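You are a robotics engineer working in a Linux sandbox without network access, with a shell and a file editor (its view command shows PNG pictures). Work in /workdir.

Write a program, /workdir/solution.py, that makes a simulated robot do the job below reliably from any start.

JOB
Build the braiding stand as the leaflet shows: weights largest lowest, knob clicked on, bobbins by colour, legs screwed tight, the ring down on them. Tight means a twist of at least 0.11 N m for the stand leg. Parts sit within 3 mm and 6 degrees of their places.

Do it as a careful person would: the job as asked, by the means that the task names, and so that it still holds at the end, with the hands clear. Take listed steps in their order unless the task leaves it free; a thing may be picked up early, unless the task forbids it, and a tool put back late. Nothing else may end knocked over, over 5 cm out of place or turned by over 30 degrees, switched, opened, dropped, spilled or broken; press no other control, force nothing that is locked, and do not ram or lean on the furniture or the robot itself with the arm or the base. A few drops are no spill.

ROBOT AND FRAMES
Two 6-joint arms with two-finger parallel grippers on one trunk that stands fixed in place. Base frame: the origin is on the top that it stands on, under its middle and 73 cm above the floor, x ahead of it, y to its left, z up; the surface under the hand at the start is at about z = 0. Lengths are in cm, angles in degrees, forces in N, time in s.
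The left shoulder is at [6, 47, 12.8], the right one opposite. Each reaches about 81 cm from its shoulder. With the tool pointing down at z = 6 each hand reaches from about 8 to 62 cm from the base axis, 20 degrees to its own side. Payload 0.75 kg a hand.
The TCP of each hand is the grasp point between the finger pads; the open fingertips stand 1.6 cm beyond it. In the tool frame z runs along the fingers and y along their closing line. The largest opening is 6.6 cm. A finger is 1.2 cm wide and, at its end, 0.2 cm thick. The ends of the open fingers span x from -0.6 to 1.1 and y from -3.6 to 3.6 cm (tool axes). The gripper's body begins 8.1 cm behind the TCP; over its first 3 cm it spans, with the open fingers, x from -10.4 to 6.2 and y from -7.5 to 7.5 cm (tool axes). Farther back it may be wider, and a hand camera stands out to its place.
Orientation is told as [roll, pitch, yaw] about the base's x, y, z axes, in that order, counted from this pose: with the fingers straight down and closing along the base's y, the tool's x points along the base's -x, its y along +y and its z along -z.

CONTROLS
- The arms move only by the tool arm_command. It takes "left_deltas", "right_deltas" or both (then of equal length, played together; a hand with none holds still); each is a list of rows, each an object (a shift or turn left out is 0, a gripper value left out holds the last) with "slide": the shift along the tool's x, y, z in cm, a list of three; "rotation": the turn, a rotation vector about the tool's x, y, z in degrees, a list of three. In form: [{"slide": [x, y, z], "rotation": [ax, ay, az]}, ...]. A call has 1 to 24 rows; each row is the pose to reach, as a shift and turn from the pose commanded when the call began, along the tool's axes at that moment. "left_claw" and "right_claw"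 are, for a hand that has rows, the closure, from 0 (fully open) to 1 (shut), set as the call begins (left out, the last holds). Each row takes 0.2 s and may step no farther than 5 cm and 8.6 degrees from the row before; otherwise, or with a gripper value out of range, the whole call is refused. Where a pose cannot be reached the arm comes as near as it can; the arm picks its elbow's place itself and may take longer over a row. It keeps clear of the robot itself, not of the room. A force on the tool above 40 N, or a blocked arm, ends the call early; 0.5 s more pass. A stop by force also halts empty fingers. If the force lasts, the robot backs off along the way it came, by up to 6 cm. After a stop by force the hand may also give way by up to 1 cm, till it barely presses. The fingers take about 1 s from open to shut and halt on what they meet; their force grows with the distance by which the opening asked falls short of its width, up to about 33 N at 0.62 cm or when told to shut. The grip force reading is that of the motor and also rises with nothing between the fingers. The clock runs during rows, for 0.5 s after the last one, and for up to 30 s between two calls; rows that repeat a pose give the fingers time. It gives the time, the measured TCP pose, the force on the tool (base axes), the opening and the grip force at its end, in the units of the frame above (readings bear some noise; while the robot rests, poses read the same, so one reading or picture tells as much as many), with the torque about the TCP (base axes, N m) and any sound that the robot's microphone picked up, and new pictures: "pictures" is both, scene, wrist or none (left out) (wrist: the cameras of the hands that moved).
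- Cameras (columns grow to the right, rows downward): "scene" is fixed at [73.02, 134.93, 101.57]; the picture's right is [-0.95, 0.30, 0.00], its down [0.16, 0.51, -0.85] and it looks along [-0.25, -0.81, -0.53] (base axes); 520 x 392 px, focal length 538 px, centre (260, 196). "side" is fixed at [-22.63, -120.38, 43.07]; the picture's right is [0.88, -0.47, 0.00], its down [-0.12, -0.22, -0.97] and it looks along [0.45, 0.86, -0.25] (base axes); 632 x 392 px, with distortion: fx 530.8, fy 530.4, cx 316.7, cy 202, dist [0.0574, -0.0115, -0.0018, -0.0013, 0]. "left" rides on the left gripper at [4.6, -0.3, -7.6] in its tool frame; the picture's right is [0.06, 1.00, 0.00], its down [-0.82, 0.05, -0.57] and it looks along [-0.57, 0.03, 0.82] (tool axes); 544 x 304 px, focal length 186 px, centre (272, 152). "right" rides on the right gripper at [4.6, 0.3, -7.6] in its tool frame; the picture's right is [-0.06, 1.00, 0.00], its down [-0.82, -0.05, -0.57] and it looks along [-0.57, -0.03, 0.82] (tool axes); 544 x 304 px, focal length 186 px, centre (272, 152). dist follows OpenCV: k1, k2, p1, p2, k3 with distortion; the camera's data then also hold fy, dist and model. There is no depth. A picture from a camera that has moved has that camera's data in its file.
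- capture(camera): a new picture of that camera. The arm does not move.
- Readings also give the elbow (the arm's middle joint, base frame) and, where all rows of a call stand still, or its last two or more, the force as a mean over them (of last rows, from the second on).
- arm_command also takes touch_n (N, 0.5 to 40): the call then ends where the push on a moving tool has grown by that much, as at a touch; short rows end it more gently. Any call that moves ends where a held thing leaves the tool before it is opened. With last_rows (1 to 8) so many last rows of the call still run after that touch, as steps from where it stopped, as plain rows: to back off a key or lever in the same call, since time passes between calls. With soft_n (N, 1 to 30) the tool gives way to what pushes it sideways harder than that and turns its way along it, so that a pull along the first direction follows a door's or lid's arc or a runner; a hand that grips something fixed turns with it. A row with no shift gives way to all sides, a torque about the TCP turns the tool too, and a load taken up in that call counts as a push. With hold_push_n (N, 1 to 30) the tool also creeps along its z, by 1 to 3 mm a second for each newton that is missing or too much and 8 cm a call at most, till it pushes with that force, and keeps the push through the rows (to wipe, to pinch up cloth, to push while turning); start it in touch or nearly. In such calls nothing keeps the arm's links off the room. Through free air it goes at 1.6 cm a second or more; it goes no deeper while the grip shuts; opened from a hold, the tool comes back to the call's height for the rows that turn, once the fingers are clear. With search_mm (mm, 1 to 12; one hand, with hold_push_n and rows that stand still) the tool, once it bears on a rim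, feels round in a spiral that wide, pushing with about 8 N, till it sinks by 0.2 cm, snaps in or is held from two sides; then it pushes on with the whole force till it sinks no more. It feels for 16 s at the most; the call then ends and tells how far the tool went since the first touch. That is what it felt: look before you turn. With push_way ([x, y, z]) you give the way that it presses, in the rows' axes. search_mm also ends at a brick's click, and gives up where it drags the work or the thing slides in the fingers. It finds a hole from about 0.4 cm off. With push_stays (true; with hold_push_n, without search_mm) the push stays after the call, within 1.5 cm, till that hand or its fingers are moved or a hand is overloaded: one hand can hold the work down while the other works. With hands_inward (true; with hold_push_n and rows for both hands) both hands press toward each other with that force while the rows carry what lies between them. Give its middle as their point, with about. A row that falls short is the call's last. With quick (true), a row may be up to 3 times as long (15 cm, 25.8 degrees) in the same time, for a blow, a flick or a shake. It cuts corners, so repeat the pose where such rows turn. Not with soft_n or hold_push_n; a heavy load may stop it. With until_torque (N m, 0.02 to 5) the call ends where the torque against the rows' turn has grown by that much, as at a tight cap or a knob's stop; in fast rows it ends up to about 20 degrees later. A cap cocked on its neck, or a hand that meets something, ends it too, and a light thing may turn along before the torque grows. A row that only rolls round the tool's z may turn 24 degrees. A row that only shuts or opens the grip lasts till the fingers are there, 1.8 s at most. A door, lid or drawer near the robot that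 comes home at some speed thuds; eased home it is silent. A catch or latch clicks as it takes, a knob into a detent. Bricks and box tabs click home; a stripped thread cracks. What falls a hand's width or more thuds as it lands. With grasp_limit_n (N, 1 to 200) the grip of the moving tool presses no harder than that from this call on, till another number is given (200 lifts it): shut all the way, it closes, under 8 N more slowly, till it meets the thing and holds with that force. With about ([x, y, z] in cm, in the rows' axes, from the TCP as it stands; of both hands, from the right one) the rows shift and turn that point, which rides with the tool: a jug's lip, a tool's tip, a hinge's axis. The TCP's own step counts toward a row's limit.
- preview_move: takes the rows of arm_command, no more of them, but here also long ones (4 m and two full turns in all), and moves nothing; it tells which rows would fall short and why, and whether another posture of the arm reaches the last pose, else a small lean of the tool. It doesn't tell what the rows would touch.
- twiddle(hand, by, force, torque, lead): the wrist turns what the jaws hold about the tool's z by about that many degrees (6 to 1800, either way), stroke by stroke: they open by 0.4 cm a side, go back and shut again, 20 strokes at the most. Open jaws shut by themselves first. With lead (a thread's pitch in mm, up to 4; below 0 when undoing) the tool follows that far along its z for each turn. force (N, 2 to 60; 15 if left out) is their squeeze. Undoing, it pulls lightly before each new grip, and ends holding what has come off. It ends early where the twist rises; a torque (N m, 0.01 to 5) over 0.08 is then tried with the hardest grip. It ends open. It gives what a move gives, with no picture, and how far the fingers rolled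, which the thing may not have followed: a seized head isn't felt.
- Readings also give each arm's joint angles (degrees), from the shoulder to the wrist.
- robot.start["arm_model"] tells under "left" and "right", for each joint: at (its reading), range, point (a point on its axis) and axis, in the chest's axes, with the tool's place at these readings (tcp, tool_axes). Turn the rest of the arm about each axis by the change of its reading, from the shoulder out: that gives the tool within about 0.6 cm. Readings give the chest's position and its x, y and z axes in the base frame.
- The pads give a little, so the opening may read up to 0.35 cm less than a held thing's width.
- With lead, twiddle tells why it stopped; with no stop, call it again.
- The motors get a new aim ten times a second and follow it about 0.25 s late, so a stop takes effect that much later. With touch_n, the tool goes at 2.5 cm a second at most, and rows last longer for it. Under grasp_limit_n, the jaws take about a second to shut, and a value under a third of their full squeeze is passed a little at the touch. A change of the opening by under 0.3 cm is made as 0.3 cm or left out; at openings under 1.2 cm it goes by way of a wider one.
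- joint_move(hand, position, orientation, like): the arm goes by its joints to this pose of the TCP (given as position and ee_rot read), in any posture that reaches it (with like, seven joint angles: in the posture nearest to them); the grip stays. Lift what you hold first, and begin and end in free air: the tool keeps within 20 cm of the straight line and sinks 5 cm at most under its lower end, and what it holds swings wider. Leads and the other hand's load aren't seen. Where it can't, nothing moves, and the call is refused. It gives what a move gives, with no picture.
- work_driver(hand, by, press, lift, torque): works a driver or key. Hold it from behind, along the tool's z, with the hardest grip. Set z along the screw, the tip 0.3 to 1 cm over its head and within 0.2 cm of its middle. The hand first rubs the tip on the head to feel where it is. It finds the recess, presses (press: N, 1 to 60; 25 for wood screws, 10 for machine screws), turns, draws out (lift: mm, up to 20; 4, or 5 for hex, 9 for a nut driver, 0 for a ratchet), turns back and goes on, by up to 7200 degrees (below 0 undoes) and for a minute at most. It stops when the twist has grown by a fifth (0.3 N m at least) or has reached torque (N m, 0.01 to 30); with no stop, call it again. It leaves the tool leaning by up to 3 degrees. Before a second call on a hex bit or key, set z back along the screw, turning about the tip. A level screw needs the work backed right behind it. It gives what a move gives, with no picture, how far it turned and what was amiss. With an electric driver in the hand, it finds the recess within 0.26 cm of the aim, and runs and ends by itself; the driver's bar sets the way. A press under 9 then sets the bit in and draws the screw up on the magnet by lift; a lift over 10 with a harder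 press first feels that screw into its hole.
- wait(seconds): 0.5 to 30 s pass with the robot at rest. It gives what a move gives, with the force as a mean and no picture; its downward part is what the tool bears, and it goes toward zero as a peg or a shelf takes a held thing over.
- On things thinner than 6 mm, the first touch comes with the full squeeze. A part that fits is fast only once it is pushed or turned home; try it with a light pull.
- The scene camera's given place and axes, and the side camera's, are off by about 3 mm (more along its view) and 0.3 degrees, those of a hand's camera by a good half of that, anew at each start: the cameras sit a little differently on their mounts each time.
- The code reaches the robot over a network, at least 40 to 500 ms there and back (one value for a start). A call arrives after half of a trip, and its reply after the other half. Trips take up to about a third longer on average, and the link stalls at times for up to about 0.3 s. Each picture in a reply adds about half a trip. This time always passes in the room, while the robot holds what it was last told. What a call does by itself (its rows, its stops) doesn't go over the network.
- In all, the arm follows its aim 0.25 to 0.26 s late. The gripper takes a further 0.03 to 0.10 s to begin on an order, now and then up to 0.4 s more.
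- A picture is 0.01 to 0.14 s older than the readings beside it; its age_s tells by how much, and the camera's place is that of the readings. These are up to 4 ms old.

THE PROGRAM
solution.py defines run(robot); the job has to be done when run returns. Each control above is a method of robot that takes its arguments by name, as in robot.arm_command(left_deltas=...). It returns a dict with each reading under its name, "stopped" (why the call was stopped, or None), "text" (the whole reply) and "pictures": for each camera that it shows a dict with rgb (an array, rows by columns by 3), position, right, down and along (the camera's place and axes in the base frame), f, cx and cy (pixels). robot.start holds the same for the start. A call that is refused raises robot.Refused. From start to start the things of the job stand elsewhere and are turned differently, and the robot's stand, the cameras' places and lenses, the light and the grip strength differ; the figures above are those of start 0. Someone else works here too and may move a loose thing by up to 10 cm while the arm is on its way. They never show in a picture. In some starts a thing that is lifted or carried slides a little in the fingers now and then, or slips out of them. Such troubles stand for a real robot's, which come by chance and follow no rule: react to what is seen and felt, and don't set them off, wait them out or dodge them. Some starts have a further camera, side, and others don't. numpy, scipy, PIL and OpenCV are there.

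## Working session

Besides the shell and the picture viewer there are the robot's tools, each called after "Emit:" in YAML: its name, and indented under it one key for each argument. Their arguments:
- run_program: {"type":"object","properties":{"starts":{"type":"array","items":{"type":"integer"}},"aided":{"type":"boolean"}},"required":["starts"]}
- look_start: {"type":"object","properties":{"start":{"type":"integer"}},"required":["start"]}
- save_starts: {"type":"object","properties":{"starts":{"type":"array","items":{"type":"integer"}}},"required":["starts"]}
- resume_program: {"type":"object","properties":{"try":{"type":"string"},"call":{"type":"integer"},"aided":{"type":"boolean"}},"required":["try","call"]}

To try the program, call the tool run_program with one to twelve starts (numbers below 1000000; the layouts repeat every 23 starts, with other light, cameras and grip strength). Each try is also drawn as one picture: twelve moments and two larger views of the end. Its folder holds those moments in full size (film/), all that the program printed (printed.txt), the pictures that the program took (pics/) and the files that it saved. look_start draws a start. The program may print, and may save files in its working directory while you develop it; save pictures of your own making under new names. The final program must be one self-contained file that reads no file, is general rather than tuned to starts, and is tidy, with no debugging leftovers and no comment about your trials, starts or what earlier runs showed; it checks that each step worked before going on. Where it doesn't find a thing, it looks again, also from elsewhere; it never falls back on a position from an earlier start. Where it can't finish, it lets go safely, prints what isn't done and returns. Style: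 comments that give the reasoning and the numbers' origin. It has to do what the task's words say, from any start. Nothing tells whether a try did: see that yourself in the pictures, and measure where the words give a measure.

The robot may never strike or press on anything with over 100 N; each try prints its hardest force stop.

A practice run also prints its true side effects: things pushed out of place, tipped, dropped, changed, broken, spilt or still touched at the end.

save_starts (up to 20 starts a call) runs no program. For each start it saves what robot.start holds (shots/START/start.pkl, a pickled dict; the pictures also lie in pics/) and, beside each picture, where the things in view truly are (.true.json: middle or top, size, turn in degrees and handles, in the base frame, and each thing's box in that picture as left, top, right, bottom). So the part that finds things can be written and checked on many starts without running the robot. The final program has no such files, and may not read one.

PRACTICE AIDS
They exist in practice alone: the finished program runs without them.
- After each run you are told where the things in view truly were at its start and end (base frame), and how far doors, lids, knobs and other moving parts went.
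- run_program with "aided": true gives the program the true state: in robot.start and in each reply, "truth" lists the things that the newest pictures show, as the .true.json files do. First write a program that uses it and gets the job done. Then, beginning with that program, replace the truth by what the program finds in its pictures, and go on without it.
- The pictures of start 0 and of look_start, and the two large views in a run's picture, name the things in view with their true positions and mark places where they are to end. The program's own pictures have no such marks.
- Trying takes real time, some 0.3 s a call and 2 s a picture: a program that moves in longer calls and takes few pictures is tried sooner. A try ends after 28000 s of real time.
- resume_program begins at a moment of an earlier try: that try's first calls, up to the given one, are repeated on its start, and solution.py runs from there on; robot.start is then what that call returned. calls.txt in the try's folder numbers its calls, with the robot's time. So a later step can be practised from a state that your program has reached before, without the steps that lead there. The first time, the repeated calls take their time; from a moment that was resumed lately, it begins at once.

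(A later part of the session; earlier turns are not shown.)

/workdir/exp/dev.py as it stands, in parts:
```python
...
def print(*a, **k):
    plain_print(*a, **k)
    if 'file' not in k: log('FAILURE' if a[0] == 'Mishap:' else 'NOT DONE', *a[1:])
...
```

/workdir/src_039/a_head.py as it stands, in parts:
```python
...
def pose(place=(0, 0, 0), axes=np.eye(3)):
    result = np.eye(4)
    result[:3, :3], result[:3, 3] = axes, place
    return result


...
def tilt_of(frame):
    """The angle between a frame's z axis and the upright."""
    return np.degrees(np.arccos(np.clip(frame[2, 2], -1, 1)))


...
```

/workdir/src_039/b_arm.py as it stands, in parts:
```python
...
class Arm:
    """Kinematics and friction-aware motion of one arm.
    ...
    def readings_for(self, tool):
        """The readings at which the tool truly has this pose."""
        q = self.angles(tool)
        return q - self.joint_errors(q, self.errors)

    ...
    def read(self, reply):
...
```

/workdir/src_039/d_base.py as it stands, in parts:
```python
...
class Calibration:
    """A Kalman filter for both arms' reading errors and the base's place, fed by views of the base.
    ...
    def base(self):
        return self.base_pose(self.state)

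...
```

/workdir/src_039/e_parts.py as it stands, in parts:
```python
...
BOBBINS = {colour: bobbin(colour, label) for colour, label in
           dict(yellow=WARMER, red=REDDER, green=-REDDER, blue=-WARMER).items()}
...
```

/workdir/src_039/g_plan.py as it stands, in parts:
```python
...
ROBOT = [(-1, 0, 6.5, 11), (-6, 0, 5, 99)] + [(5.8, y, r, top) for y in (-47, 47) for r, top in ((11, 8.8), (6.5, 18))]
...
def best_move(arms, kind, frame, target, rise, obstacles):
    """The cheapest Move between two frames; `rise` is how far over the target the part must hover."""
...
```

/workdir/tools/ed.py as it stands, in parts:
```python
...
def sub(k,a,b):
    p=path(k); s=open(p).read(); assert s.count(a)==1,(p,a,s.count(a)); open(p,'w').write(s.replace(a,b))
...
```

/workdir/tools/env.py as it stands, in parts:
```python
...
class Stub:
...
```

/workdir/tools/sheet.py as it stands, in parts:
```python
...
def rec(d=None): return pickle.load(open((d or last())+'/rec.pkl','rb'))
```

```bash
cd /workdir && cat tools/env.py tools/st.py; ls tools runs | tr '\n' ' '; grep -l "fell short" runs/04*/printed.txt; for f in $(grep -l "fell short" runs/04*/printed.txt); do echo $f; grep -B6 -A8 "fell short" $f | cut -c1-200; done
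```

```text
import sys,glob,time; sys.path[:0]=['/workdir/tools']
from sheet import *
_last=last; tile=grid
for f in sorted(glob.glob('/workdir/src/[a-y]_*.py')): exec(compile(open(f).read(),f,'exec'))
def log(*a): pass
def shot(*a,**k): pass
def show_world(*a): pass
np.set_printoptions(precision=2,suppress=True,linewidth=200)
def draw(v,frame,pieces,s=2,o=None,col=(0,0,255)):
    o=up(v.rgb,s) if o is None else o
    for p in pieces:
        c=carry(frame,in_front(frame,p.corners))
        if len(c)<3: continue
        h=cv2.convexHull(v.pixels(c).astype(np.float32))
        cv2.polylines(o,[(((h+.5)*s-.5).clip(-3e4,3e4)*16).astype(np.int32)],True,col,1,cv2.LINE_AA,4)
    return o
class Stub:
    def __init__(s,start): s.start=start
def views_of(d):
    """(index, picture, last readings) of every capture in a recorded run"""
    r=rec(d); arms={k:Arm(Stub(r['start']),k) for k in ('left','right')}; out=[]
    for i,(n,kw,rp) in enumerate(r['calls']):
        if n=='capture' and kw['camera'] in arms:
            a=arms[kw['camera']]; p=dict(pic(rp)); p['rgb']=cv2.imdecode(p['rgb'],1)
            a.q=a.refined(a.q,camera_pose(p)@inverse(a.mount)); v=View(p,a); v.i=i; v.truth=rp.get('truth'); out.append(v)
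        elif 'left_position' in rp:
            for a in arms.values(): a.read(rp)
    return r,arms,out
def survey(d):
    r,arms,vs=views_of(d); C=Calibration([arms['left'],arms['right']]); tags={i:t for t,i in r['tags'] if t!='state'}
    C.state[:]=r['tags'][-1][1]
    for v in vs: v.tag=tags.get(v.i,'cal')
    return r,C,vs

KINDS={k.name:k for k in WEIGHTS+[KNOB,LEG,RING]+list(BOBBINS.values())}
def shots_of(d):
    """views of a full run that have a recorded state: (view, calibration at that time, seated)"""
    r=rec(d); arms={k:Arm(Stub(r['start']),k) for k in ('left','right')}; C=Calibration([arms['left'],arms['right']]); tags={int(f.split('/')[-1][1:5]):f.split('_')[-1][:-4] for f in glob.glob(d+'/s[0-9]*.jpg')}
    for i,(n,kw,rp) in enumerate(r['calls']):
        if n=='capture' and i+1 in r['states']:
            st=r['states'][i+1]; C.state[:]=st['state']; C.spread=st['spread'].copy(); a=arms[kw['camera']]; p=dict(pic(rp)); p['rgb']=cv2.imdecode(p['rgb'],1)
            a.load=KINDS.get(st['load']); a.held=st['held']
            a.q=a.refined(a.q,camera_pose(p)@inverse(a.mount)); v=View(p,a); v.i=i+1; v.tag=tags.get(i+1); yield v,C,[(KINDS[k],x) for k,x in st['seated']]
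        elif 'left_position' in rp:
            for a in arms.values(): a.read(rp)
import sys,re,glob,numpy as np
# per run: one line with calls per step, pecks, failures
for d in sorted(sum([glob.glob('/workdir/runs/%s*'%a) for a in sys.argv[1:]],[])):
    L=open(d+'/log.txt').read().split('\n'); out=[]; cur=None
    for l in L:
        w=l.split()
        if len(w)<2 or not w[0].isdigit(): continue
        if w[1] in('INSTALL','TIGHTEN','DONE','NOT'):
            if cur: out.append('%s%d%s'%(cur[0],int(w[0])-cur[1],cur[2]))
            cur=[(w[2][:3] if w[1]=='INSTALL' else 'T'),int(w[0]),''] if w[1] in('INSTALL','TIGHTEN') else None
        elif cur:
            if w[1]=='missed': cur[2]+='x'
            if w[1]=='FAILURE': cur[2]+='F'
            if w[1]=='world': cur[2]+='S'
            if w[1] in('left','right'): cur[2]+=w[1][0].upper()
    print(d.split('/')[-1],' '.join(out),'|',' '.join(x[5:] for x in L[-3:] if 'DONE' in x or 'real' in x))
    for l in L:
        if 'FAILURE' in l or 'crack' in l or 'thud' in l or 'Error' in l or ('** stopped' in l and 'torque grew' not in l and 'snap' not in l): print('    ',l[:150])
runs: 003_start5 004_start0 005_start0 006_start0 007_start1 007_start17 007_start2 007_start6 007_start8 008_start0 009_start0 011_start0 012_start8 013_start8 014_start8 015_start8 016_start8 017_start1 017_start8 018_start8 019_start0 020_start10 020_start14 020_start16 020_start18 020_start19 020_start21 020_start3 020_start5 021_start21 021_start3 022_start21 022_start5 023_start21 024_start0 024_start10 024_start18 024_start19 024_start3 024_start5 025_start47 025_start48 025_start50 025_start52 025_start53 025_start54 025_start55 025_start57 025_start58 025_start59 025_start61 025_start66 026_start0 026_start1 026_start10 026_start14 026_start16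 026_start2 026_start3 026_start5 026_start6 026_start8 027_start16 028_start16 028_start18 028_start20 028_start9 029_start11 029_start12 029_start13 029_start18 029_start22 029_start9 030_start69 030_start70 030_start71 030_start72 030_start73 030_start74 030_start75 030_start76 030_start77 030_start78 030_start79 030_start80 031_start81 031_start82 031_start83 031_start84 031_start85 031_start86 031_start87 031_start88 031_start89 031_start90 031_start91 031_start97 032_start100 032_start101 032_start102 032_start103 032_start104 032_start105 032_start106 032_start107 032_start108 032_start109 032_start110 032_start111 033_start0 033_start1 033_start2 033_start3 033_start5 033_start6 033_start8 033_start9 034_start112 034_start113 034_start114 034_start115 034_start116 034_start117 034_start118 034_start119 034_start120 034_start121 034_start122 034_start123 035_start124 035_start125 035_start126 035_start127 035_start128 035_start129 035_start130 035_start131 035_start132 035_start133 035_start134 035_start135 036_start0 036_start1 036_start10 036_start11 036_start2 036_start3 036_start5 036_start6 036_start8 036_start9 037_start11 037_start6 037_start8 037_start9 038_start12 038_start13 038_start14 038_start16 038_start17 038_start18 038_start19 038_start20 039_start1 039_start12 039_start18 039_start2 039_start20 039_start3 039_start5 039_start6 040_start136 040_start137 040_start138 040_start139 040_start140 040_start141 040_start142 040_start143 040_start144 040_start145 040_start146 040_start147 041_start148 041_start149 041_start150 041_start151 041_start152 041_start153 041_start154 041_start155 041_start156 041_start157 041_start158 041_start159  tools: drops.py ed.py env.py env_head.txt ev.py final.sh held.py last.py lint.py mg.py mk.sh pk.py sheet.py st.py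 t1.py t10.py t11.py t12.py t13.py t14.py t15.py t16.py t17.py t18.py t19.py t2.py t20.py t21.py t22.py t23.py t24.py t25.py t26.py t27.py t28.py t29.py t3.py t30.py t31.py t32.py t33.py t34.py t35.py t36.py t37.py t38.py t39.py t4.py t40.py t41.py t42.py t43.py t44.py t45.py t46.py t47.py t48.py t49.py t5.py t50.py t51.py t52.py t53.py t54.py t55.py t56.py t57.py t58.py t59.py t6.py t60.py t61.py t62.py t63.py t64.py t65.py t66.py t67.py t68.py t69.py t7.py t70.py t71.py t72.py t73.py t74.py t75.py t76.py t77.py t78.py t79.py t8.py t9.py runs/041_start156/printed.txt
runs/041_start158/printed.txt
runs/041_start156/printed.txt
Mishap: the right arm fell short of a pose
Mishap: the base is not where it was
Mishap: the base is not where it was
Mishap: the base is not where it was
runs/041_start158/printed.txt
Mishap: the right arm fell short of a pose
Mishap: the right arm fell short of a pose
```

```bash
cd /workdir && cat src/c_vision.py src/d_base.py
```

```text
# ---------------------------------------------------------------- seeing

OPEN = 6.6      # the fingers' largest opening
TIP = 1.6       # the fingertips beyond the TCP
GAMMA = 2.2     # of the pictures' encoding

# Directions in log colour. Ratios of channels hardly change with shade or exposure.
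BRIGHT = np.ones(3) / 3
REDDER = np.array([1., -1., 0.])    # legs and red marks against wood
WARMER = np.array([1., 0., -1.])    # brass against wood, wood against steel
WOODEN = (REDDER + WARMER) / 2      # wood against the green table, also where the sun bleaches it
GREYER = np.array([.5, -1., .5])    # paper and dark plastic against the green table
ANY = np.zeros(3)                   # any change, where the background is not known


def camera_pose(picture):
    axes = np.c_[picture['right'], picture['down'], picture['along']]
    return pose(picture['position'], Rotation.from_matrix(axes).as_matrix())


def grid(height, xs=(-4, 74), ys=(-70, 56), step=.5):
    """A level grid of places; by default all of the table that the arms can reach."""
    x, y = np.meshgrid(np.arange(*xs, step), np.arange(*ys, step), indexing='ij')
    return np.dstack([x, y, np.full(x.shape, height)])


def finger_solids(width):
    """Blade and knuckle of both fingers in the tool's frame, traced in the hand's own pictures."""
    blade = np.vstack([box((-.65, .65), (0, .25), (TIP + .1,)), box((-1.75, 1.75), (2.3,), (-3.5,)),
                       box((-2.2, 2.8), (.25,), (-5,)), box((-2,), (.3, 2.6), (-7,))])
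    knuckle = box((1, 2.9), (.25, 2.7), (-5.05, -7))
    return [(solid + [0, width / 2, 0]) * [1, sign, 1] for solid in (blade, knuckle) for sign in (-1, 1)]


def in_front(frame, corners):
    """The corners of what is left of a convex solid when it is cut off 1.5 cm before the camera."""
    depth = carry(frame, corners)[:, 2] - 1.5
    front = depth > 0
    share = (depth[front, None] / (depth[front, None] - depth[~front]))[..., None]
    cuts = corners[front, None] + share * (corners[~front] - corners[front, None])
    return np.vstack([corners[front], cuts.reshape(-1, 3)])


class Piece:
    """A convex solid, or a flat mark on one, whose outline a picture should show.

    `colour` is the direction in log colour that is higher inside than outside, by `least` or more;
    without it the piece only hides others. `trust` weighs its edge points.
    """

    def __init__(self, corners, colour=None, least=.08, trust=1., layer=0, fine=False, facing=0):
        self.corners, self.colour, self.least, self.trust = corners, colour, least, trust
        self.layer = layer      # -1: lies under all else, 0: ordered by distance, 1: a mark on top
        self.fine = fine        # too close to another edge to be told from it at a distance
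        self.facing = facing    # a mark shows only from above (1) or from below (-1)
        self.middle = corners.mean(0)


class View:
    """A hand camera's picture, with the arm's readings at that moment."""

    def __init__(self, picture, arm):
        self.arm, self.q, self.width = arm, arm.q.copy(), arm.width
        self.rgb, self.focal = picture['rgb'], picture['f']
        self.centre = np.array([picture['cx'], picture['cy']]) - .5
        self.log = np.log(self.rgb.astype(np.float32) + 10)     # the offset tames noise in the dark
        self.hidden = np.zeros(self.rgb.shape[:2], np.uint8)
        for solid in finger_solids(arm.width):
            self.paint(self.hidden, carry(inverse(arm.lens()), solid), 4)
        self.fingers = self.hidden.copy()
        if arm.load:
            self.hide(arm.load, arm.tool() @ arm.held, 7)

    @property
    def camera(self):
        return self.arm.tool(self.q) @ self.arm.lens()

    def pixels(self, points):
        """Pixel places of points in the camera's frame."""
        return points[..., :2] / np.maximum(points[..., 2:], .3) * self.focal + self.centre

    def span(self, length, place):
        """A length at a place in the room, in pixels; at least 2."""
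        return max(2, length * self.focal / norm(place - self.camera[:3, 3]))

    def has_in_sight(self, place, radius):
        """Whether a level circle lies in the picture, clear of the fingers and near enough to be told."""
        return self.colours(lathe([(radius, 0)], place, 8)[None])[1].all() and norm(self.camera[:3, 3] - place) < 45

    def paint(self, mask, corners, margin):
        """Marks a convex solid, given in the camera's frame, in a mask."""
        corners = in_front(np.eye(4), corners)
        if len(corners) > 2:
            hull = cv2.convexHull(self.pixels(corners).clip(-5e3, 5e3).round().astype(np.int32))
            cv2.fillConvexPoly(mask, hull, 1)
            cv2.polylines(mask, [hull], True, 1, 2 * margin)

    def shows(self, pixels, hidden=None):
        """Which of these pixels lie in the picture and clear of the fingers."""
        hidden = self.hidden if hidden is None else hidden
        at = pixels.round().astype(int)
        inside = ((at > 1) & (at < np.array(hidden.shape[::-1]) - 2)).all(-1)
        inside[inside] = hidden[at[inside][:, 1], at[inside][:, 0]] == 0
        return inside

    def sample(self, pixels):
        """Log colours at a two-dimensional array of pixel places."""
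        return cv2.remap(self.log, pixels.astype(np.float32), None, cv2.INTER_LINEAR,
                         borderMode=cv2.BORDER_REPLICATE)

    def colours(self, points):
        """Log colours at a two-dimensional array of places in the room, and which are in sight."""
        seen = carry(inverse(self.camera), points)
        pixels = self.pixels(seen).clip(-9, 9999)
        return self.sample(pixels), self.shows(pixels) & (seen[..., 2] > .5)

    @cached_property
    def table(self):
        """The table's log colour: that of the greener half of the ground in sight."""
        ground, seen = self.colours(grid(0, (5, 55), (-55, 45), 1.))
        ground = ground[seen] if seen.any() else np.zeros((1, 3))
        return np.median(ground[ground @ REDDER <= np.median(ground @ REDDER)], axis=0)

    def tints(self, points):
        """Like `colours`, but counted from the table's colour."""
        colours, seen = self.colours(points)
        return colours - self.table, seen

    @cached_property
    def bare(self):
        """A mask of the pixels that show bare table."""
        tints = cv2.GaussianBlur(self.log, (0, 0), 1) - self.table
        return (tints @ GREYER < .06) & (abs(tints @ WARMER) < .13)

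    def is_bare(self, place):
        """Whether bare table shows all around a place that is in sight."""
        column, row = self.pixels(carry(inverse(self.camera), place)).round().astype(int)
        return self.bare[row - 2:row + 3, column - 2:column + 3].all()

    def outline(self, frame, corners, gap):
        """Points `gap` pixels apart on a convex solid's outline, and the outward normals there."""
        corners = in_front(frame, corners)
        seen = carry(frame, corners)
        if len(corners) < 3:
            return np.zeros((0, 3)), np.zeros((0, 2))
        pixels = self.pixels(seen)
        a = cv2.convexHull(pixels.astype(np.float32), returnPoints=False)[:, 0]
        b = np.roll(a, -1)
        sides = pixels[b] - pixels[a]
        lengths = norm(sides, axis=1) + 1e-9
        ends = np.r_[0, np.cumsum(lengths)]
        along = np.arange(gap / 2, ends[-1], gap)
        k = np.searchsorted(ends, along) - 1
        t = (along - ends[k]) / lengths[k]
        t = t * seen[a[k], 2] / (t * seen[a[k], 2] + (1 - t) * seen[b[k], 2])   # undo perspective
        points = corners[a[k]] + (corners[b[k]] - corners[a[k]]) * t[:, None]
        return points, np.c_[sides[k, 1], -sides[k, 0]] / lengths[k, None]

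    def edges(self, pixels, normals, colours, reach):
        """Offset along each normal of the best colour step within reach, and that step's size."""
        offsets = np.arange(-reach - 3, reach + 3.01, .5)
        line = pixels[:, None] + normals[:, None] * offsets[None, :, None]
        aside = .8 * np.c_[-normals[:, 1], normals[:, 0]][:, None]
        # A lens blurs light, not its logarithm: only in linear light does an edge stay in its place.
        light = np.exp(GAMMA * (self.sample(line + aside) + self.sample(line - aside)) / 2)
        profile = light / light.mean(1, keepdims=True) / GAMMA
        taps = np.arange(-6, 7) * .5
        kernel = -taps * np.exp(-(taps / .9) ** 2 / 2)
        step = cv2.filter2D(profile, -1, kernel[None] / kernel[kernel > 0].sum())[:, 5:-5]
        step = np.where(colours.any(1)[:, None], (step * colours[:, None]).sum(2), norm(step, axis=2))
        offsets = offsets[6:-6]
        left, mid, right = step[:, :-2], step[:, 1:-1], step[:, 2:]
        score = np.where((mid > left) & (mid >= right), mid * np.exp(-.7 * (offsets / reach) ** 2), 0)
        best = np.arange(len(pixels)), score.argmax(1)
        a, b, c = left[best], mid[best], right[best]
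        peak = offsets[best[1]] + (.25 * (a - c) / np.minimum(a - 2 * b + c, -1e-6)).clip(-.5, .5)
        return peak, np.where(score[best] > 0, b, 0)

    def visible(self, frame, pieces, hidden):
        """The pieces' outline points that are in sight, their normals, and the piece of each."""
        hidden, found = hidden.copy(), []
        for k in sorted(range(len(pieces)), key=lambda k: (-pieces[k].layer, norm(carry(frame, pieces[k].middle)))):
            piece, ray = pieces[k], carry(frame, pieces[k].middle)
            turned_away = piece.facing and piece.facing * frame[:3, 2] @ ray > -.25 * norm(ray)
            if piece.colour is not None and not turned_away:
                points, normals = self.outline(frame, piece.corners, 2.)
                keep = self.shows(self.pixels(carry(frame, points)), hidden)
                found.append((points[keep], normals[keep], np.full(keep.sum(), k)))
            if piece.layer == 0:
                self.paint(hidden, carry(frame, piece.corners), 2)
        return (np.concatenate(column) for column in zip(*found))

    @cached_property
    def creases(self):
        """For each of eight directions, from 0 to 1, how plainly an edge crosses it at each pixel."""
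        right, down = (cv2.Sobel(self.log, -1, *order) / 8 for order in ((1, 0), (0, 1)))
        slopes = np.array([norm(right * x + down * y, axis=2) for x, y, _ in map(heading, np.arange(8) * 22.5)])
        return ramp(slopes - np.roll(slopes, 4, axis=0), 0, .15) * (self.hidden == 0)

    def sweep(self, frame, pieces, reach):
        """Slides a model from a frame in the room across the picture by up to `reach` cm.

        Gives the best score, and the frame that has it.
        """
        frame = inverse(self.camera) @ frame
        points, normals, _ = self.visible(frame, pieces, self.hidden)
        scale = self.focal / max(frame[2, 3], 5)
        steps = np.arange(-int(reach * scale), reach * scale, dtype=int)
        shifts = np.stack(np.meshgrid(steps, steps), -1).reshape(-1, 1, 2)
        at = self.pixels(carry(frame, points)).round().astype(int) + shifts
        at = at.clip(0, np.array(self.hidden.shape[::-1]) - 1)
        ways = np.round(bearing(normals.T) / 22.5).astype(int) % 8
        scores = (self.creases[ways, at[..., 1], at[..., 0]] - .3).sum(1)
        return scores.max(), self.camera @ pose((*shifts[scores.argmax(), 0] / scale, 0)) @ frame

    def match(self, frame, pieces, reach, hidden):
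        """Pairs the pieces' visible outline points with edges of the picture."""
        points, normals, which = self.visible(frame, pieces, hidden)
        pixels = self.pixels(carry(frame, points))
        if not len(points):
            return points, normals, pixels, which, np.zeros(0)
        colours = np.array([np.zeros(3) if p.colour is None else p.colour for p in pieces])
        offsets, steps = self.edges(pixels, normals, colours[which], reach)
        trust = np.array([p.trust for p in pieces])[which]
        trust[steps < np.array([p.least for p in pieces])[which]] = 0
        return points, normals, pixels + normals * offsets[:, None], which, trust

    def fit(self, pieces, guess, spread, reaches, hidden=None, start=None):
        """Moves a model, from a guess in the camera's frame, till its outlines lie on edges.

        `spread` is the guess's covariance; `reaches` are the search distances in pixels, round by
        round. Neighbouring edge points share their errors, so each counts as good to only 0.8 px.
        """
        hidden = self.hidden if hidden is None else hidden
        prior, frame = np.linalg.inv(spread), guess if start is None else start
        for reach in reaches:
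            points, normals, targets, which, trust = self.match(frame, pieces, reach, hidden)
            scale = max(.8, reach * .3)
            for _ in range(3):
                seen = carry(frame, points)
                miss = ((targets - self.pixels(seen)) * normals).sum(1)
                depth = seen[:, 2:]
                slope = self.focal / depth * np.c_[normals, -(normals * seen[:, :2]).sum(1) / depth[:, 0]]
                rows = np.c_[slope, np.radians(np.cross(seen - frame[:3, 3], slope))]
                weight = trust / (1 + (miss / scale) ** 2) ** 2 / scale ** 2
                information = rows.T @ (rows * weight[:, None]) + prior
                pull = rows.T @ (miss * weight) - prior @ difference(frame, guess)
                frame = displaced(frame, np.linalg.solve(information, pull))
        return Fit(frame, np.linalg.inv(information), which, (trust > 0) & (abs(miss) < 1.2))

    def fit_placed(self, pieces, guess, spread, reaches, aside=(0, 0, 0)):
        """Like `fit`, but all in the room's frame; the search starts `aside` of the guess."""
        camera = self.camera
        back, axes = inverse(camera), np.kron(np.eye(2), camera[:3, :3])
        fit = self.fit(pieces, back @ guess, axes.T @ spread @ axes, reaches, start=back @ pose(aside) @ guess)
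        return Fit(camera @ fit.frame, axes @ fit.spread @ axes.T, fit.which, fit.good)

    def hide(self, kind, frame, margin):
        """Leaves a part's pixels out of all later fits."""
        self.paint(self.hidden, carry(inverse(self.camera) @ frame, kind.points), margin)


class Fit:
    """A model's pose, that pose's covariance, and how well the picture bears it out."""

    def __init__(self, frame, spread, which, good):
        self.frame, self.spread, self.which, self.good = frame, spread, which, good
        self.count = int(good.sum())

    def share(self, pieces=None):
        """The part of the (chosen) pieces' visible outline that lies on an edge."""
        good = self.good if pieces is None else self.good[np.isin(self.which, pieces)]
        return good.sum() / (len(good) + 4)

    def merit(self):
        """Ranks unlike models: a plain one that fits a part of a thing explains fewer of its edges."""
        return self.count * self.share() ** 2


def spread_of(shift, tilt, axes=np.eye(3)):
    """Covariance of a pose whose errors along and about the given axes have these sizes."""
    root = np.zeros((6, 6))
    root[:3, :3], root[3:, 3:] = axes * shift, axes * tilt
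    return root @ root.T


# ---------------------------------------------------------------- the base as a calibration target

# Sizes of the kit, measured in the hand cameras' pictures. The base's frame has its origin on the
# table under the rod, and the red triangle on its -y side.
BOARD, BOARD_TOP = 11.5, 2.2
ROD_TOP, PIN_TOP, STUD_TOP = 8.2, 4.4, 3.6
STUDS = np.array([[4, -4], [4, 4], [-4, 4], [-4, -4]], float)
PINS = np.array([rot_z(90 * k)[:2, :2] @ at for k in range(4) for at in ([3.1, -9.21], [9.21, -3.1])])
PIN_COLOURS = ['yellow', 'blue', 'green', 'red'] * 2    # the leaflet, anticlockwise from the triangle


def peg(radius, top, at, bottom=BOARD_TOP):
    return lathe([(radius, bottom), (radius, top - .1), (radius - .1, top)], (*at, 0), 16)


def base_pieces(seated=()):
    """The base's outlines; the parts that are seated on it, as (kind, place), hide some of them."""
    def covered(at):
        return max([place[2] + kind.height for kind, place in seated
                    if norm(place[:2] - at) < 1 and kind is not RING], default=BOARD_TOP)

    board = np.vstack([box((-r, r), (-r, r), zs)
                       for r, zs in ((BOARD - .2, (0, BOARD_TOP)), (BOARD, (.2, BOARD_TOP - .2)))])
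    pegs = ([(.39, ROD_TOP, (0, 0), -.5 * WARMER - .6 * BRIGHT)]
            + [(.25, PIN_TOP, at, .6 * WARMER - .5 * BRIGHT) for at in PINS]
            + [(.37, STUD_TOP, at, -WARMER) for at in STUDS])
    return ([Piece(board, WOODEN, .06, trust=.5, layer=-1)]
            + [Piece(lathe([(kind.radius + .1, 0), (kind.radius + .1, kind.height)], place))
               for kind, place in seated]
            + [Piece(peg(radius, top, at, covered(at)), colour)
               for radius, top, at, colour in pegs if covered(at) < top - .5])


class Calibration:
    """A Kalman filter for both arms' reading errors and the base's place, fed by views of the base.

    The state holds the 15 errors of each arm (6 joint offsets, 3 sags, 6 for the camera's mount),
    then x, y and yaw of the base.
    """

    ARM_DOUBT = np.r_[[2.5] * 6, [.7] * 3, [.2] * 3, [.2] * 3]      # as the robot's data sheet has it
    ARM_DRIFT = np.r_[[.01] * 6, np.zeros(9)]
    VIEW_NOISE = np.diag(np.r_[[.03] * 3, [.08] * 3] ** 2)          # what the error model leaves over

    def __init__(self, arms):
        self.slots = {arm: slice(15 * k, 15 * k + 15) for k, arm in enumerate(arms)}
        self.state = np.zeros(33)
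        self.spread = np.diag(np.r_[self.ARM_DOUBT, self.ARM_DOUBT, 1, 1, 1] ** 2)
        for arm, slot in self.slots.items():
            arm.errors = self.state[slot]       # a view into the state, so the arms stay up to date

    @property
    def base(self):
        return self.base_pose(self.state)

    @staticmethod
    def base_pose(state):
        return pose((state[30], state[31], 0), rot_z(state[32]))

    def set_base(self, place, doubt):
        """Starts afresh from a rough (x, y, yaw) that is good to about `doubt` cm."""
        self.state[30:] = place
        self.spread[30:], self.spread[:, 30:] = 0, 0
        self.spread[30:, 30:] = np.diag([doubt, doubt, 3 * doubt]) ** 2

    def loosen(self, doubt):
        """The base stands loose: a touch may have shifted it by about this much."""
        self.spread[30:, 30:] += np.diag([doubt, doubt, 4 * doubt]) ** 2

    def seen_from(self, view, state):
        errors = state[self.slots[view.arm]]
        return inverse(view.arm.tool(view.q, errors) @ view.arm.lens(errors)) @ self.base_pose(state)

    def slopes(self, function):
        """A pose that depends on the state, and its derivative by the state."""
        now = function(self.state)
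        return now, np.array([difference(function(self.state + step), now) / .01
                              for step in .01 * np.eye(33)]).T

    def observe(self, view, pieces, hidden=None, start=None):
        """Fits the base in a view and learns from it; tells whether the picture agrees."""
        guess, slopes = self.slopes(lambda state: self.seen_from(view, state))
        expected = slopes @ self.spread @ slopes.T + self.VIEW_NOISE
        # Search as far as the base's corners can be off. Thin pegs only help once the board is near.
        doubt = np.sqrt(np.trace(expected[:3, :3])) + .2 * np.sqrt(np.trace(expected[3:, 3:]))
        reach = 2 * doubt * view.focal / norm(guess[:3, 3])
        rough = [r for r in (20, 14, 10) if r < 1.5 * reach]
        if rough:
            board = pieces[:1] + [piece for piece in pieces if piece.colour is None]
            start = view.fit(board, guess, expected, rough, hidden, start).frame
        fit = view.fit(pieces, guess, expected, (6, 4, 3, 2, 2), hidden, start)
        log('  base %.2f %d' % (fit.share(), fit.count), difference(fit.frame, guess))  #D
        if fit.count < 60 or fit.share() < .55:
            # Too little to learn from, as from right above, where the board's rim blurs into its shadow.
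            # What there is of the rim, or else the pegs, can still vouch for the base's place.
            agreeing = max(fit.share(), fit.share(range(1, len(pieces))))
            return agreeing > .5 and norm(difference(fit.frame, guess)[:3]) < .3
        gain = self.spread @ slopes.T @ np.linalg.inv(expected)
        change = gain @ difference(fit.frame, guess)
        self.state += change
        self.spread += gain @ (fit.spread - expected) @ gain.T
        # Linearising over a large correction is off by some 5 % of it; that much is left open.
        drift = np.r_[self.ARM_DRIFT, self.ARM_DRIFT, .005, .005, .01]
        self.spread = (self.spread + self.spread.T) / 2 + np.diag((.05 * change) ** 2 + drift ** 2)
        return True
```

```bash
cd /workdir && for s in 156 158; do echo == $s; grep -n -B10 -A8 "fell short" runs/041_start$s/log.txt | cut -c1-220; done; cat exp/dev.py
```

```text
== 156
317- 307    sink 2.27 F 2
318- 309   load 0.83 240 [ 0.05  0.01 -0.03 -0.06  0.54  0.  ] 2.81
319- 309   base 0.85 101 [-0.01  0.08  0.03 -0.01 -0.13  0.17]
320- 309  seat [-0.06  0.06  0.12] 
321- 312 INSTALL red bobbin [3.1  9.21 2.2 ]
322- 312  move 1.2 relay 1.2 [ 18.79 -40.73  -0.06] 0
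323- 312   right lean 0 [ 25.88 -28.4  158.83  -0.02  49.1   -3.85] [75.39 34.04 74.11 -0.02 71.31 17.23]
324- 312   route 0.2 1
325- 315   close red bobbin 0.82 266 [ 19.09 -41.     0.43] 0
326- 315   close red bobbin 0.68 213 [ 19.23 -40.94  -0.22] 0
327: 317 FAILURE the right arm fell short of a pose
328- 320   route 0.1 1
329- 322 board [27.5 -1.5  0. ] 0.89
330- 322   base 0.93 215 [ 0.23 -0.13 -0.14 -0.01  0.22 -0.23]
331- 322  move 5.9 relay 5.9 [ 19.09 -41.     0.43] 0
332- 322   right lean 20 [ 21.29 -11.74 147.53   2.45  63.76   5.12] [ 81.82  43.11  60.14 -15.58  88.98 -49.97]
333- 322   route 0.0 1
334- 324   close red bobbin 0.85 219 [ 19.23 -40.96   0.35] 0
335- 324   close red bobbin 0.84 218 [ 19.22 -40.96   0.41] 0
== 158
281- 275    sink 2.19 F 5
282- 277   load 0.91 267 [-0.02 -0.   -0.05  0.11 -0.18 -0.  ] 3.0
283- 277   base 0.85 267 [ 0.   -0.04  0.02 -0.07  0.06 -0.05]
284- 277  seat [-0.08  0.02  0.04] 
285- 280 INSTALL red bobbin [3.1  9.21 2.2 ]
286- 280  move 1.0 relay 1.0 [ 20.69 -44.88  -0.06] 0
287- 280   right lean 0 [  9.2  -26.98 157.07  -3.84  50.9  -11.28] [ 49.8   46.27  51.04  -3.84  83.76 -13.58]
288- 280   route 0.2 1
289- 283   close red bobbin 0.84 265 [ 20.74 -44.75   0.24] 0
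290- 283   close red bobbin 0.84 260 [ 20.74 -44.75   0.22] 0
291: 285 FAILURE the right arm fell short of a pose
292- 288   route 0.0 1
293- 290 board [34. -2.  0.] 0.87
294- 290   base 0.95 243 [-0.15 -0.11 -0.06  0.02 -0.1   0.12]
295- 290  move 1.4 relay 1.4 [ 20.74 -44.75   0.24] 0
296- 290   right lean 0 [  9.67 -27.41 156.63  -3.84  51.81 -10.8 ] [ 49.63  45.95  51.65  -3.84  83.49 -13.59]
297- 290   route 0.0 1
298- 292   close red bobbin 0.81 247 [ 20.75 -44.74   0.28] 0
299- 292   close red bobbin 0.81 249 [ 20.73 -44.74   0.33] 0
300: 294 FAILURE the right arm fell short of a pose
301- 297   route 0.0 1
302- 299 board [34. -2.  0.] 0.86
303- 299   base 0.94 237 [ 0.02 -0.03  0.02  0.02 -0.01  0.02]
304- 299  move 6.0 relay 6.0 [ 20.75 -44.74   0.28] 0
305- 299   right lean 20 [ 11.68 -10.52 145.63  -5.45  65.88  -7.85] [42.8  41.22 62.76 16.57 73.16 93.91]
306- 299   route 0.0 1
307- 301   close red bobbin 0.98 247 [ 20.86 -44.68   0.15] 0
308- 301   close red bobbin 0.98 246 [ 20.86 -44.68   0.12] 0

# ================================================================ development only
import pickle, time, traceback
np.set_printoptions(precision=2, suppress=True, linewidth=200)
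LOG = open('log.txt', 'w') if 'NOLOG' not in globals() else None
REC = None
def log(*a):
    if LOG: print('%4d' % (len(REC.calls) if REC else 0), *a, file=LOG, flush=True)
class Recorder:
    def __init__(s, robot):
        s.robot, s.start, s.Refused, s.calls = robot, robot.start, robot.Refused, []
    def __getattr__(s, name):
        f = getattr(s.robot, name)
        def call(**kw):
            r = f(**kw); slim = dict(r)
            if r.get('pictures'):
                slim['pictures'] = {k: {**p, 'rgb': cv2.imencode('.png', p['rgb'], [cv2.IMWRITE_PNG_COMPRESSION, 1])[1]} for k, p in r['pictures'].items()}
            s.calls.append((name, kw, slim))
            if r.get('stopped') or r.get('heard'): log('** stopped:', r.get('stopped'), 'heard:', r.get('heard'))
            return r
        return call
    def dump(s, **more):
        pickle.dump(dict(start=s.start, calls=s.calls, **more), open('rec.pkl', 'wb'))
STATES = {}
def shot(view, tag, *models, s=2):
    if not LOG: return
    o = cv2.resize(view.rgb, None, fx=s, fy=s, interpolation=cv2.INTER_CUBIC)
    for frame, pieces in models:
        for p in pieces:
            c = carry(frame, in_front(frame, p.corners))
            if len(c) < 3: continue
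            h = cv2.convexHull(view.pixels(c).astype(np.float32))
            cv2.polylines(o, [(((h + .5) * s - .5).clip(-3e4, 3e4) * 16).astype(np.int32)], True, (0, 0, 255), 1, cv2.LINE_AA, 4)
    cv2.imwrite('s%04d_%s.jpg' % (len(REC.calls), tag), o[..., ::-1], [cv2.IMWRITE_JPEG_QUALITY, 90])
    import copy
    STATES[len(REC.calls)] = dict(state=BUILDER.calibration.state.copy(), spread=BUILDER.calibration.spread.copy(), held=view.arm.held, load=view.arm.load and view.arm.load.name, seated=[(k.name, p) for k, p in BUILDER.seated])
def show_world(b):
    if not LOG: return
    o = np.full((800, 560, 3), 255, np.uint8); f = lambda p: (int(60 + p[0] * 6), int(370 - p[1] * 6))
    for x, y, r, t in sorted(b.obstacles().tolist(), key=lambda c: c[3]):
        if r < 100: cv2.circle(o, f((x, y)), max(1, int(r * 6)), (int(max(0, 230 - t * 8)),) * 3, -1)
    for p in b.loose:
        if p.worth > .5: cv2.putText(o, '%s%.0f' % (p.kind.name[:3], p.worth * 100), f(p.place), 0, .4, (0, 0, 255))
    cv2.imwrite('s%04d_world.jpg' % len(REC.calls), o)
    log('world', [(p.kind.name, p.place.round(1).tolist(), round(float(p.worth), 2)) for p in b.loose if p.worth > .55])
plain_run, plain_init, plain_print = run, Builder.__init__, print
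def noted_init(s, robot):
    global BUILDER
    BUILDER = s; plain_init(s, robot)
Builder.__init__ = noted_init
def print(*a, **k):
    plain_print(*a, **k)
    if 'file' not in k: log('FAILURE' if a[0] == 'Mishap:' else 'NOT DONE', *a[1:])
def run(robot):
    global REC
    REC = Recorder(robot); t0 = time.time()
    try:
        plain_run(REC); log('DONE')
    except Exception:
        log(traceback.format_exc()); plain_print(traceback.format_exc()[-400:])
    finally:
        log('real %.0f cpu %.0f' % (time.time() - t0, time.process_time())); REC.dump(states=STATES)
```

```bash
cd /workdir && cat tools/ed.py && cat > tools/t80.py <<'E'
exec(open('/workdir/tools/env.py').read())
r=rec('/workdir/runs/041_start158'); arms={k:Arm(Stub(r['start']),k) for k in ('left','right')}
C=Calibration([arms['left'],arms['right']]); C.state[:]=r['states'][283]['state']
K=BOBBINS['red']; target=C.base@pose((3.1,9.21,2.2))
old=np.array(ROBOT,float); new=np.array(ROBOT+[(5.8,y,9.5,12.3) for y in (-47,47)],float)
for at in [(20.74,-44.75,0),(19.1,-41,0),(18,-38,0),(22,-44,0),(24,-44,0),(16,-34,0),(14,-34,0),(10,-32,0)]:
    for ob in (old,new):
        m=best_move([arms['right']],K,pose(at),target,3,ob)
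        print(at,'%.1f'%m.cost,'lean %.0f'%(180-tilt_of(m.hold)) if m.arm else '',m.arm.readings_for(m.source@m.hold) if m.arm else '')
E
python3 tools/t80.py; grep -n "ROBOT" src/*.py | cut -c1-160
```

```text
def path(k): 
    import glob; return glob.glob('/workdir/src/%s_*.py'%k)[0]
def sub(k,a,b):
    p=path(k); s=open(p).read(); assert s.count(a)==1,(p,a,s.count(a)); open(p,'w').write(s.replace(a,b))
def between(k,a,b,new):
    p=path(k); s=open(p).read(); assert s.count(a)==1,(p,a,s.count(a)); i=s.index(a); j=s.index(b,i+1) if b else len(s); open(p,'w').write(s[:i]+new+s[j:])
(20.74, -44.75, 0) 0.8 lean 0 [  9.68 -26.93 156.89  -3.84  51.03 -10.8 ]
(20.74, -44.75, 0) 3.8 lean 22 [ 16.74  -8.95 145.39  -9.66  66.04 164.74]
(19.1, -41, 0) 1.3 lean 0 [ 25.6  -28.2  157.69  -3.84  51.49  -9.87]
(19.1, -41, 0) 4.7 lean 22 [ 32.51  -9.78 146.28  -9.34  66.04 165.33]
(18, -38, 0) 0.7 lean 0 [ 37.85 -26.68 156.72  -3.84  50.94   2.38]
(18, -38, 0) 3.7 lean 22 [ 45.48  -8.88 145.33 -10.17  65.95 163.79]
(22, -44, 0) 0.5 lean 0 [ 11.61 -23.6  154.6   -3.84  49.98   6.13]
(22, -44, 0) 1.2 lean 0 [ 11.61 -23.6  154.6   -3.84  49.98 -23.87]
(24, -44, 0) 0.5 lean 0 [ 10.44 -19.18 151.2   -3.84  48.97   4.97]
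(24, -44, 0) 0.5 lean 0 [ 10.44 -19.18 151.2   -3.84  48.97   4.97]
(16, -34, 0) 0.5 lean 0 [ 53.39 -23.28 154.38  -3.84  49.9    2.92]
(16, -34, 0) 1.1 lean 0 [ 53.39 -23.28 154.38  -3.84  49.9   17.92]
(14, -34, 0) 0.5 lean 0 [ 59.35 -26.01 156.28  -3.84  50.72  -6.12]
(14, -34, 0) 3.5 lean 22 [ 69.61  -9.03 145.49 -12.54  65.41 159.37]
(10, -32, 0) 0.5 lean 0 [ 76.01 -25.37 155.84  -3.84  50.51  -4.47]
(10, -32, 0) 3.3 lean 15 [ 83.35 -13.9  148.29 -10.46  60.66 156.94]
src/g_plan.py:5:ROBOT = [(-1, 0, 6.5, 11), (-6, 0, 5, 99)] + [(5.8, y, r, top) for y in (-47, 47) for r, top in ((11, 8.8), (6.5, 18))]
src/h_bench.py:86:        strangers = self.strangers[clearance(self.strangers, np.vstack(loose + [ROBOT])) > 2]
src/h_bench.py:91:        return np.vstack([np.vstack([ROBOT, self.room]) + (0, 0, self.margin, 0), board, self.stand(), strangers,
src/h_bench.py:204:        known = np.vstack([ROBOT, self.stand(), self.room, self.strangers, *self.rack]
```

```bash
cd /workdir && python3 - <<'E'
exec(open('tools/ed.py').read())
sub('g','''ROBOT = [(-1, 0, 6.5, 11), (-6, 0, 5, 99)] + [(5.8, y, r, top) for y in (-47, 47) for r, top in ((11, 8.8), (6.5, 18))]
''','''ROBOT = ([(-1, 0, 6.5, 11), (-6, 0, 5, 99)]
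         + [(5.8, y, radius, top) for y in (-47, 47) for radius, top in ((11, 8.8), (9.5, 12.3), (6.5, 18))])
''')
E
grep -n -B14 -A6 "not where it was" runs/041_start156/log.txt | cut -c1-200; cat tools/t78.py; grep -c "not where" runs/0{34,35,40,41}*/printed.txt | grep -v ':0'
```

```text
410- 395   close green bobbin 0.90 299 [45.45 -7.84  0.18] 0
411- 395   close green bobbin 0.60 188 [45.52 -7.58 -0.35] 0
412- 397    poise 0.26 0.97
413- 398    poise 0.26 0.32
414- 399    poise 0.09 0.64
415- 400    sink 2.33 F 3
416- 402  grip 2.83 [ 0.14  0.    0.13 -0.    0.18  0.  ]
417- 403   stance 0.0 best 0.0
418- 403   route 0.5 3
419- 405   load 0.89 271 [ 0.02 -0.04 -0.13 -0.11 -0.78  0.  ] 2.83
420- 405   base 0.39 74 [ 0.05  0.17 -0.01  0.    0.03  0.02]
421- 405   stance 0.2 best 0.2
422- 407   load 0.86 263 [-0.01 -0.01  0.01  0.11 -0.08 -0.  ] 2.83
423- 407   base 0.39 76 [ 0.03  0.17 -0.01  0.    0.02  0.04]
424: 407 FAILURE the base is not where it was
425- 408   route 0.0 1
426- 410 board [27.5 -1.5  0. ] 0.62
427- 410   base 0.93 129 [ 0.25 -0.03 -0.04 -0.01  0.02 -0.03]
428- 410   stance 0.2 best 0.2
429- 410   route 0.0 1
430- 412   load 0.86 261 [ 0.01  0.01 -0.01 -0.16  0.08  0.  ] 2.83
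431- 412   base 0.48 93 [-0.04  0.18  0.12 -0.01  0.03 -0.06]
432- 412   stance 0.2 best 0.2
433- 414   load 0.83 253 [-0.02 -0.01  0.02  0.21 -0.16 -0.  ] 2.83
434- 414   base 0.48 97 [-0.02  0.17  0.16 -0.01 -0.02 -0.02]
435: 414 FAILURE the base is not where it was
436- 415   route 0.0 1
437- 417 board [27.5 -1.5  0. ] 0.62
438- 417   base 0.93 131 [ 0.04  0.02  0.   -0.01  0.02 -0.02]
439- 417   route 0.0 1
440- 419   load 0.90 273 [-0.   -0.01  0.01  0.14  0.08 -0.  ] 2.83
441- 419   base 0.33 38 [-0.3   0.14  0.02  0.02  0.2  -0.13]
--
452- 430   close green bobbin 0.90 287 [ 19.78 -24.24   0.21] 0
453- 432    poise 0.46 0.59
454- 433    poise 0.04 0.49
455- 434    poise 0.21 0.48
456- 435    poise 0.10 0.50
457- 436    sink 2.30 F 1
458- 438  grip 2.83 [ 0.04  0.    0.1  -0.    0.22  0.  ]
459- 439   stance 0.1 best 0.1
460- 439   route 0.0 1
461- 441   load 0.90 264 [-0.1  -0.04 -0.01  0.05 -0.18 -0.  ] 2.83
462- 441   base 0.41 78 [-0.1   0.16  0.13 -0.02  0.08 -0.1 ]
463- 441   stance 0.1 best 0.1
464- 443   load 0.89 262 [-0.   -0.    0.01 -0.02 -0.   -0.  ] 2.83
465- 443   base 0.11 21 [-0.02 -0.01 -0.02 -0.03  0.02 -0.02]
466: 443 FAILURE the base is not where it was
467- 444   route 0.0 1
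468- 446 board [27.5 -1.5  0. ] 0.63
469- 446   base 0.93 131 [-0.03 -0.01 -0.03 -0.01 -0.06  0.05]
470- 446   stance 0.1 best 0.1
471- 446   route 0.0 1
472- 448   load 0.89 261 [-0.   -0.   -0.    0.07  0.    0.  ] 2.83
exec(open('/workdir/tools/env.py').read())
import re
for f in sorted(glob.glob('runs/0[34]*_start*/log.txt')):
    d=f[:-8]
    if d[5:8]<'032': continue
    L=open(f).read().split('\n')
    bad={int(l.split()[0]) for l in L if re.match(r' *\d+ +base ',l) and float(l.split()[2])<.55 and int(l.split()[3])>15}
    if not bad: continue
    try: shots=shots_of(d)
    except Exception: continue
    for v,C,seated in shots:
        if v.i in bad and v.tag=='load' and v.arm.load is not RING:
            v.hide(v.arm.load,v.arm.tool()@v.arm.held,5); out=[]; P=base_pieces(seated); s0,p0=C.state.copy(),C.spread.copy()
            for lo in (0,.15,.3):
                C.state[:]=s0; C.spread=p0.copy(); C.loosen(lo); msgs=[]
                log=lambda *a: msgs.append(a)
                ok=C.observe(v,P); out.append('%s %s %s'%(msgs[0][0][7:],ok,(C.state-s0)[30:].round(2)))
            print(d[5:],v.i,v.arm.load.name[:6],' | '.join(out))
runs/041_start156/printed.txt:3
```

```bash
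cd /workdir && sed -n 441,451p runs/041_start156/log.txt | cut -c1-200; echo ...; sed -n 472,500p runs/041_start156/log.txt | cut -c1-200; for f in runs/0{34,35,40,41}*/log.txt; do awk -v f=$f '$2=="base" && $3<0.55 && $4>15 {n++; s=s" "$3} END{if(n)print f,s}' $f; done
```

```text
 419   base 0.33 38 [-0.3   0.14  0.02  0.02  0.2  -0.13]
 419   route 0.0 1
 421   load 0.91 279 [ 0.03  0.02 -0.02 -0.29  0.24  0.  ] 2.83
 421   base 0.00 0 [ 0.  0.  0. -0.  0.  0.]
 422    sink 0.23 F 12
 423    sink 0.18 F 20
 424    sink 0.05 F 24
 427  move 0.1 relay 0.1 [ 19.78 -24.25   0.  ] 0
 427   right lean 0 [ 58.52  -3.44 136.27   0.02  46.71  -1.06] [55.97 21.52 95.47  0.02 62.55 -2.6 ]
 427   route 0.0 1
 430   close green bobbin 0.90 290 [ 19.78 -24.23   0.21] 0
...
 448   load 0.89 261 [-0.   -0.   -0.    0.07  0.    0.  ] 2.83
 448   base 0.59 115 [-0.04  0.2   0.18 -0.02 -0.04  0.03]
 448   stance 0.1 best 0.1
 450   load 0.88 261 [-0.   -0.01 -0.02 -0.05 -0.08  0.  ] 2.83
 450   base 0.67 133 [-0.01  0.06  0.09 -0.06 -0.09  0.08]
 450   stance 0.1 best 0.1
 450    poise 0.20 0.59
 451    poise 0.07 0.64
 452    poise 0.08 0.66
 453    poise 0.22 0.81
 454    poise 0.06 0.83
 455  peck [-0. -0.] [0.03 0.03]
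 456    sink 4.72 F 10
 457    sink 4.72 F 13
 457  missed [0.05 0.02 2.52]
 459   load 0.90 267 [ 0.02 -0.01 -0.03  0.06  0.2  -0.  ] 2.83
 459   base 0.76 151 [-0.05  0.11  0.02  0.02 -0.1   0.25]
 459   stance 0.1 best 0.1
 459    poise 0.11 0.89
 460    poise 0.07 0.94
 461    poise 0.05 0.95
 462  peck [-0.04 -0.04] [-0.11 -0.08]
 463    sink 4.13 F 2
 464    sink 3.91 F 2
 465    sink 3.67 F 2
 467    sink 2.41 F 6
 468    sink 2.40 F 11
 469    sink 2.39 F 14
 471   load 0.85 252 [-0.02  0.   -0.   -0.08 -0.3   0.  ] 2.83
runs/034_start118/log.txt  0.37 0.42 0.53
runs/034_start119/log.txt  0.35 0.37
runs/034_start120/log.txt  0.52 0.41 0.54
runs/034_start122/log.txt  0.34 0.36 0.36 0.36
runs/034_start123/log.txt  0.54
runs/040_start139/log.txt  0.37 0.34
runs/040_start142/log.txt  0.18 0.28 0.40 0.43
runs/040_start145/log.txt  0.38 0.40
runs/040_start147/log.txt  0.36
runs/041_start151/log.txt  0.38
runs/041_start154/log.txt  0.30 0.38
runs/041_start156/log.txt  0.39 0.39 0.48 0.48 0.33 0.41 0.11awk: fatal: cannot open file `runs/035*/log.txt' for reading: No such file or directory
```

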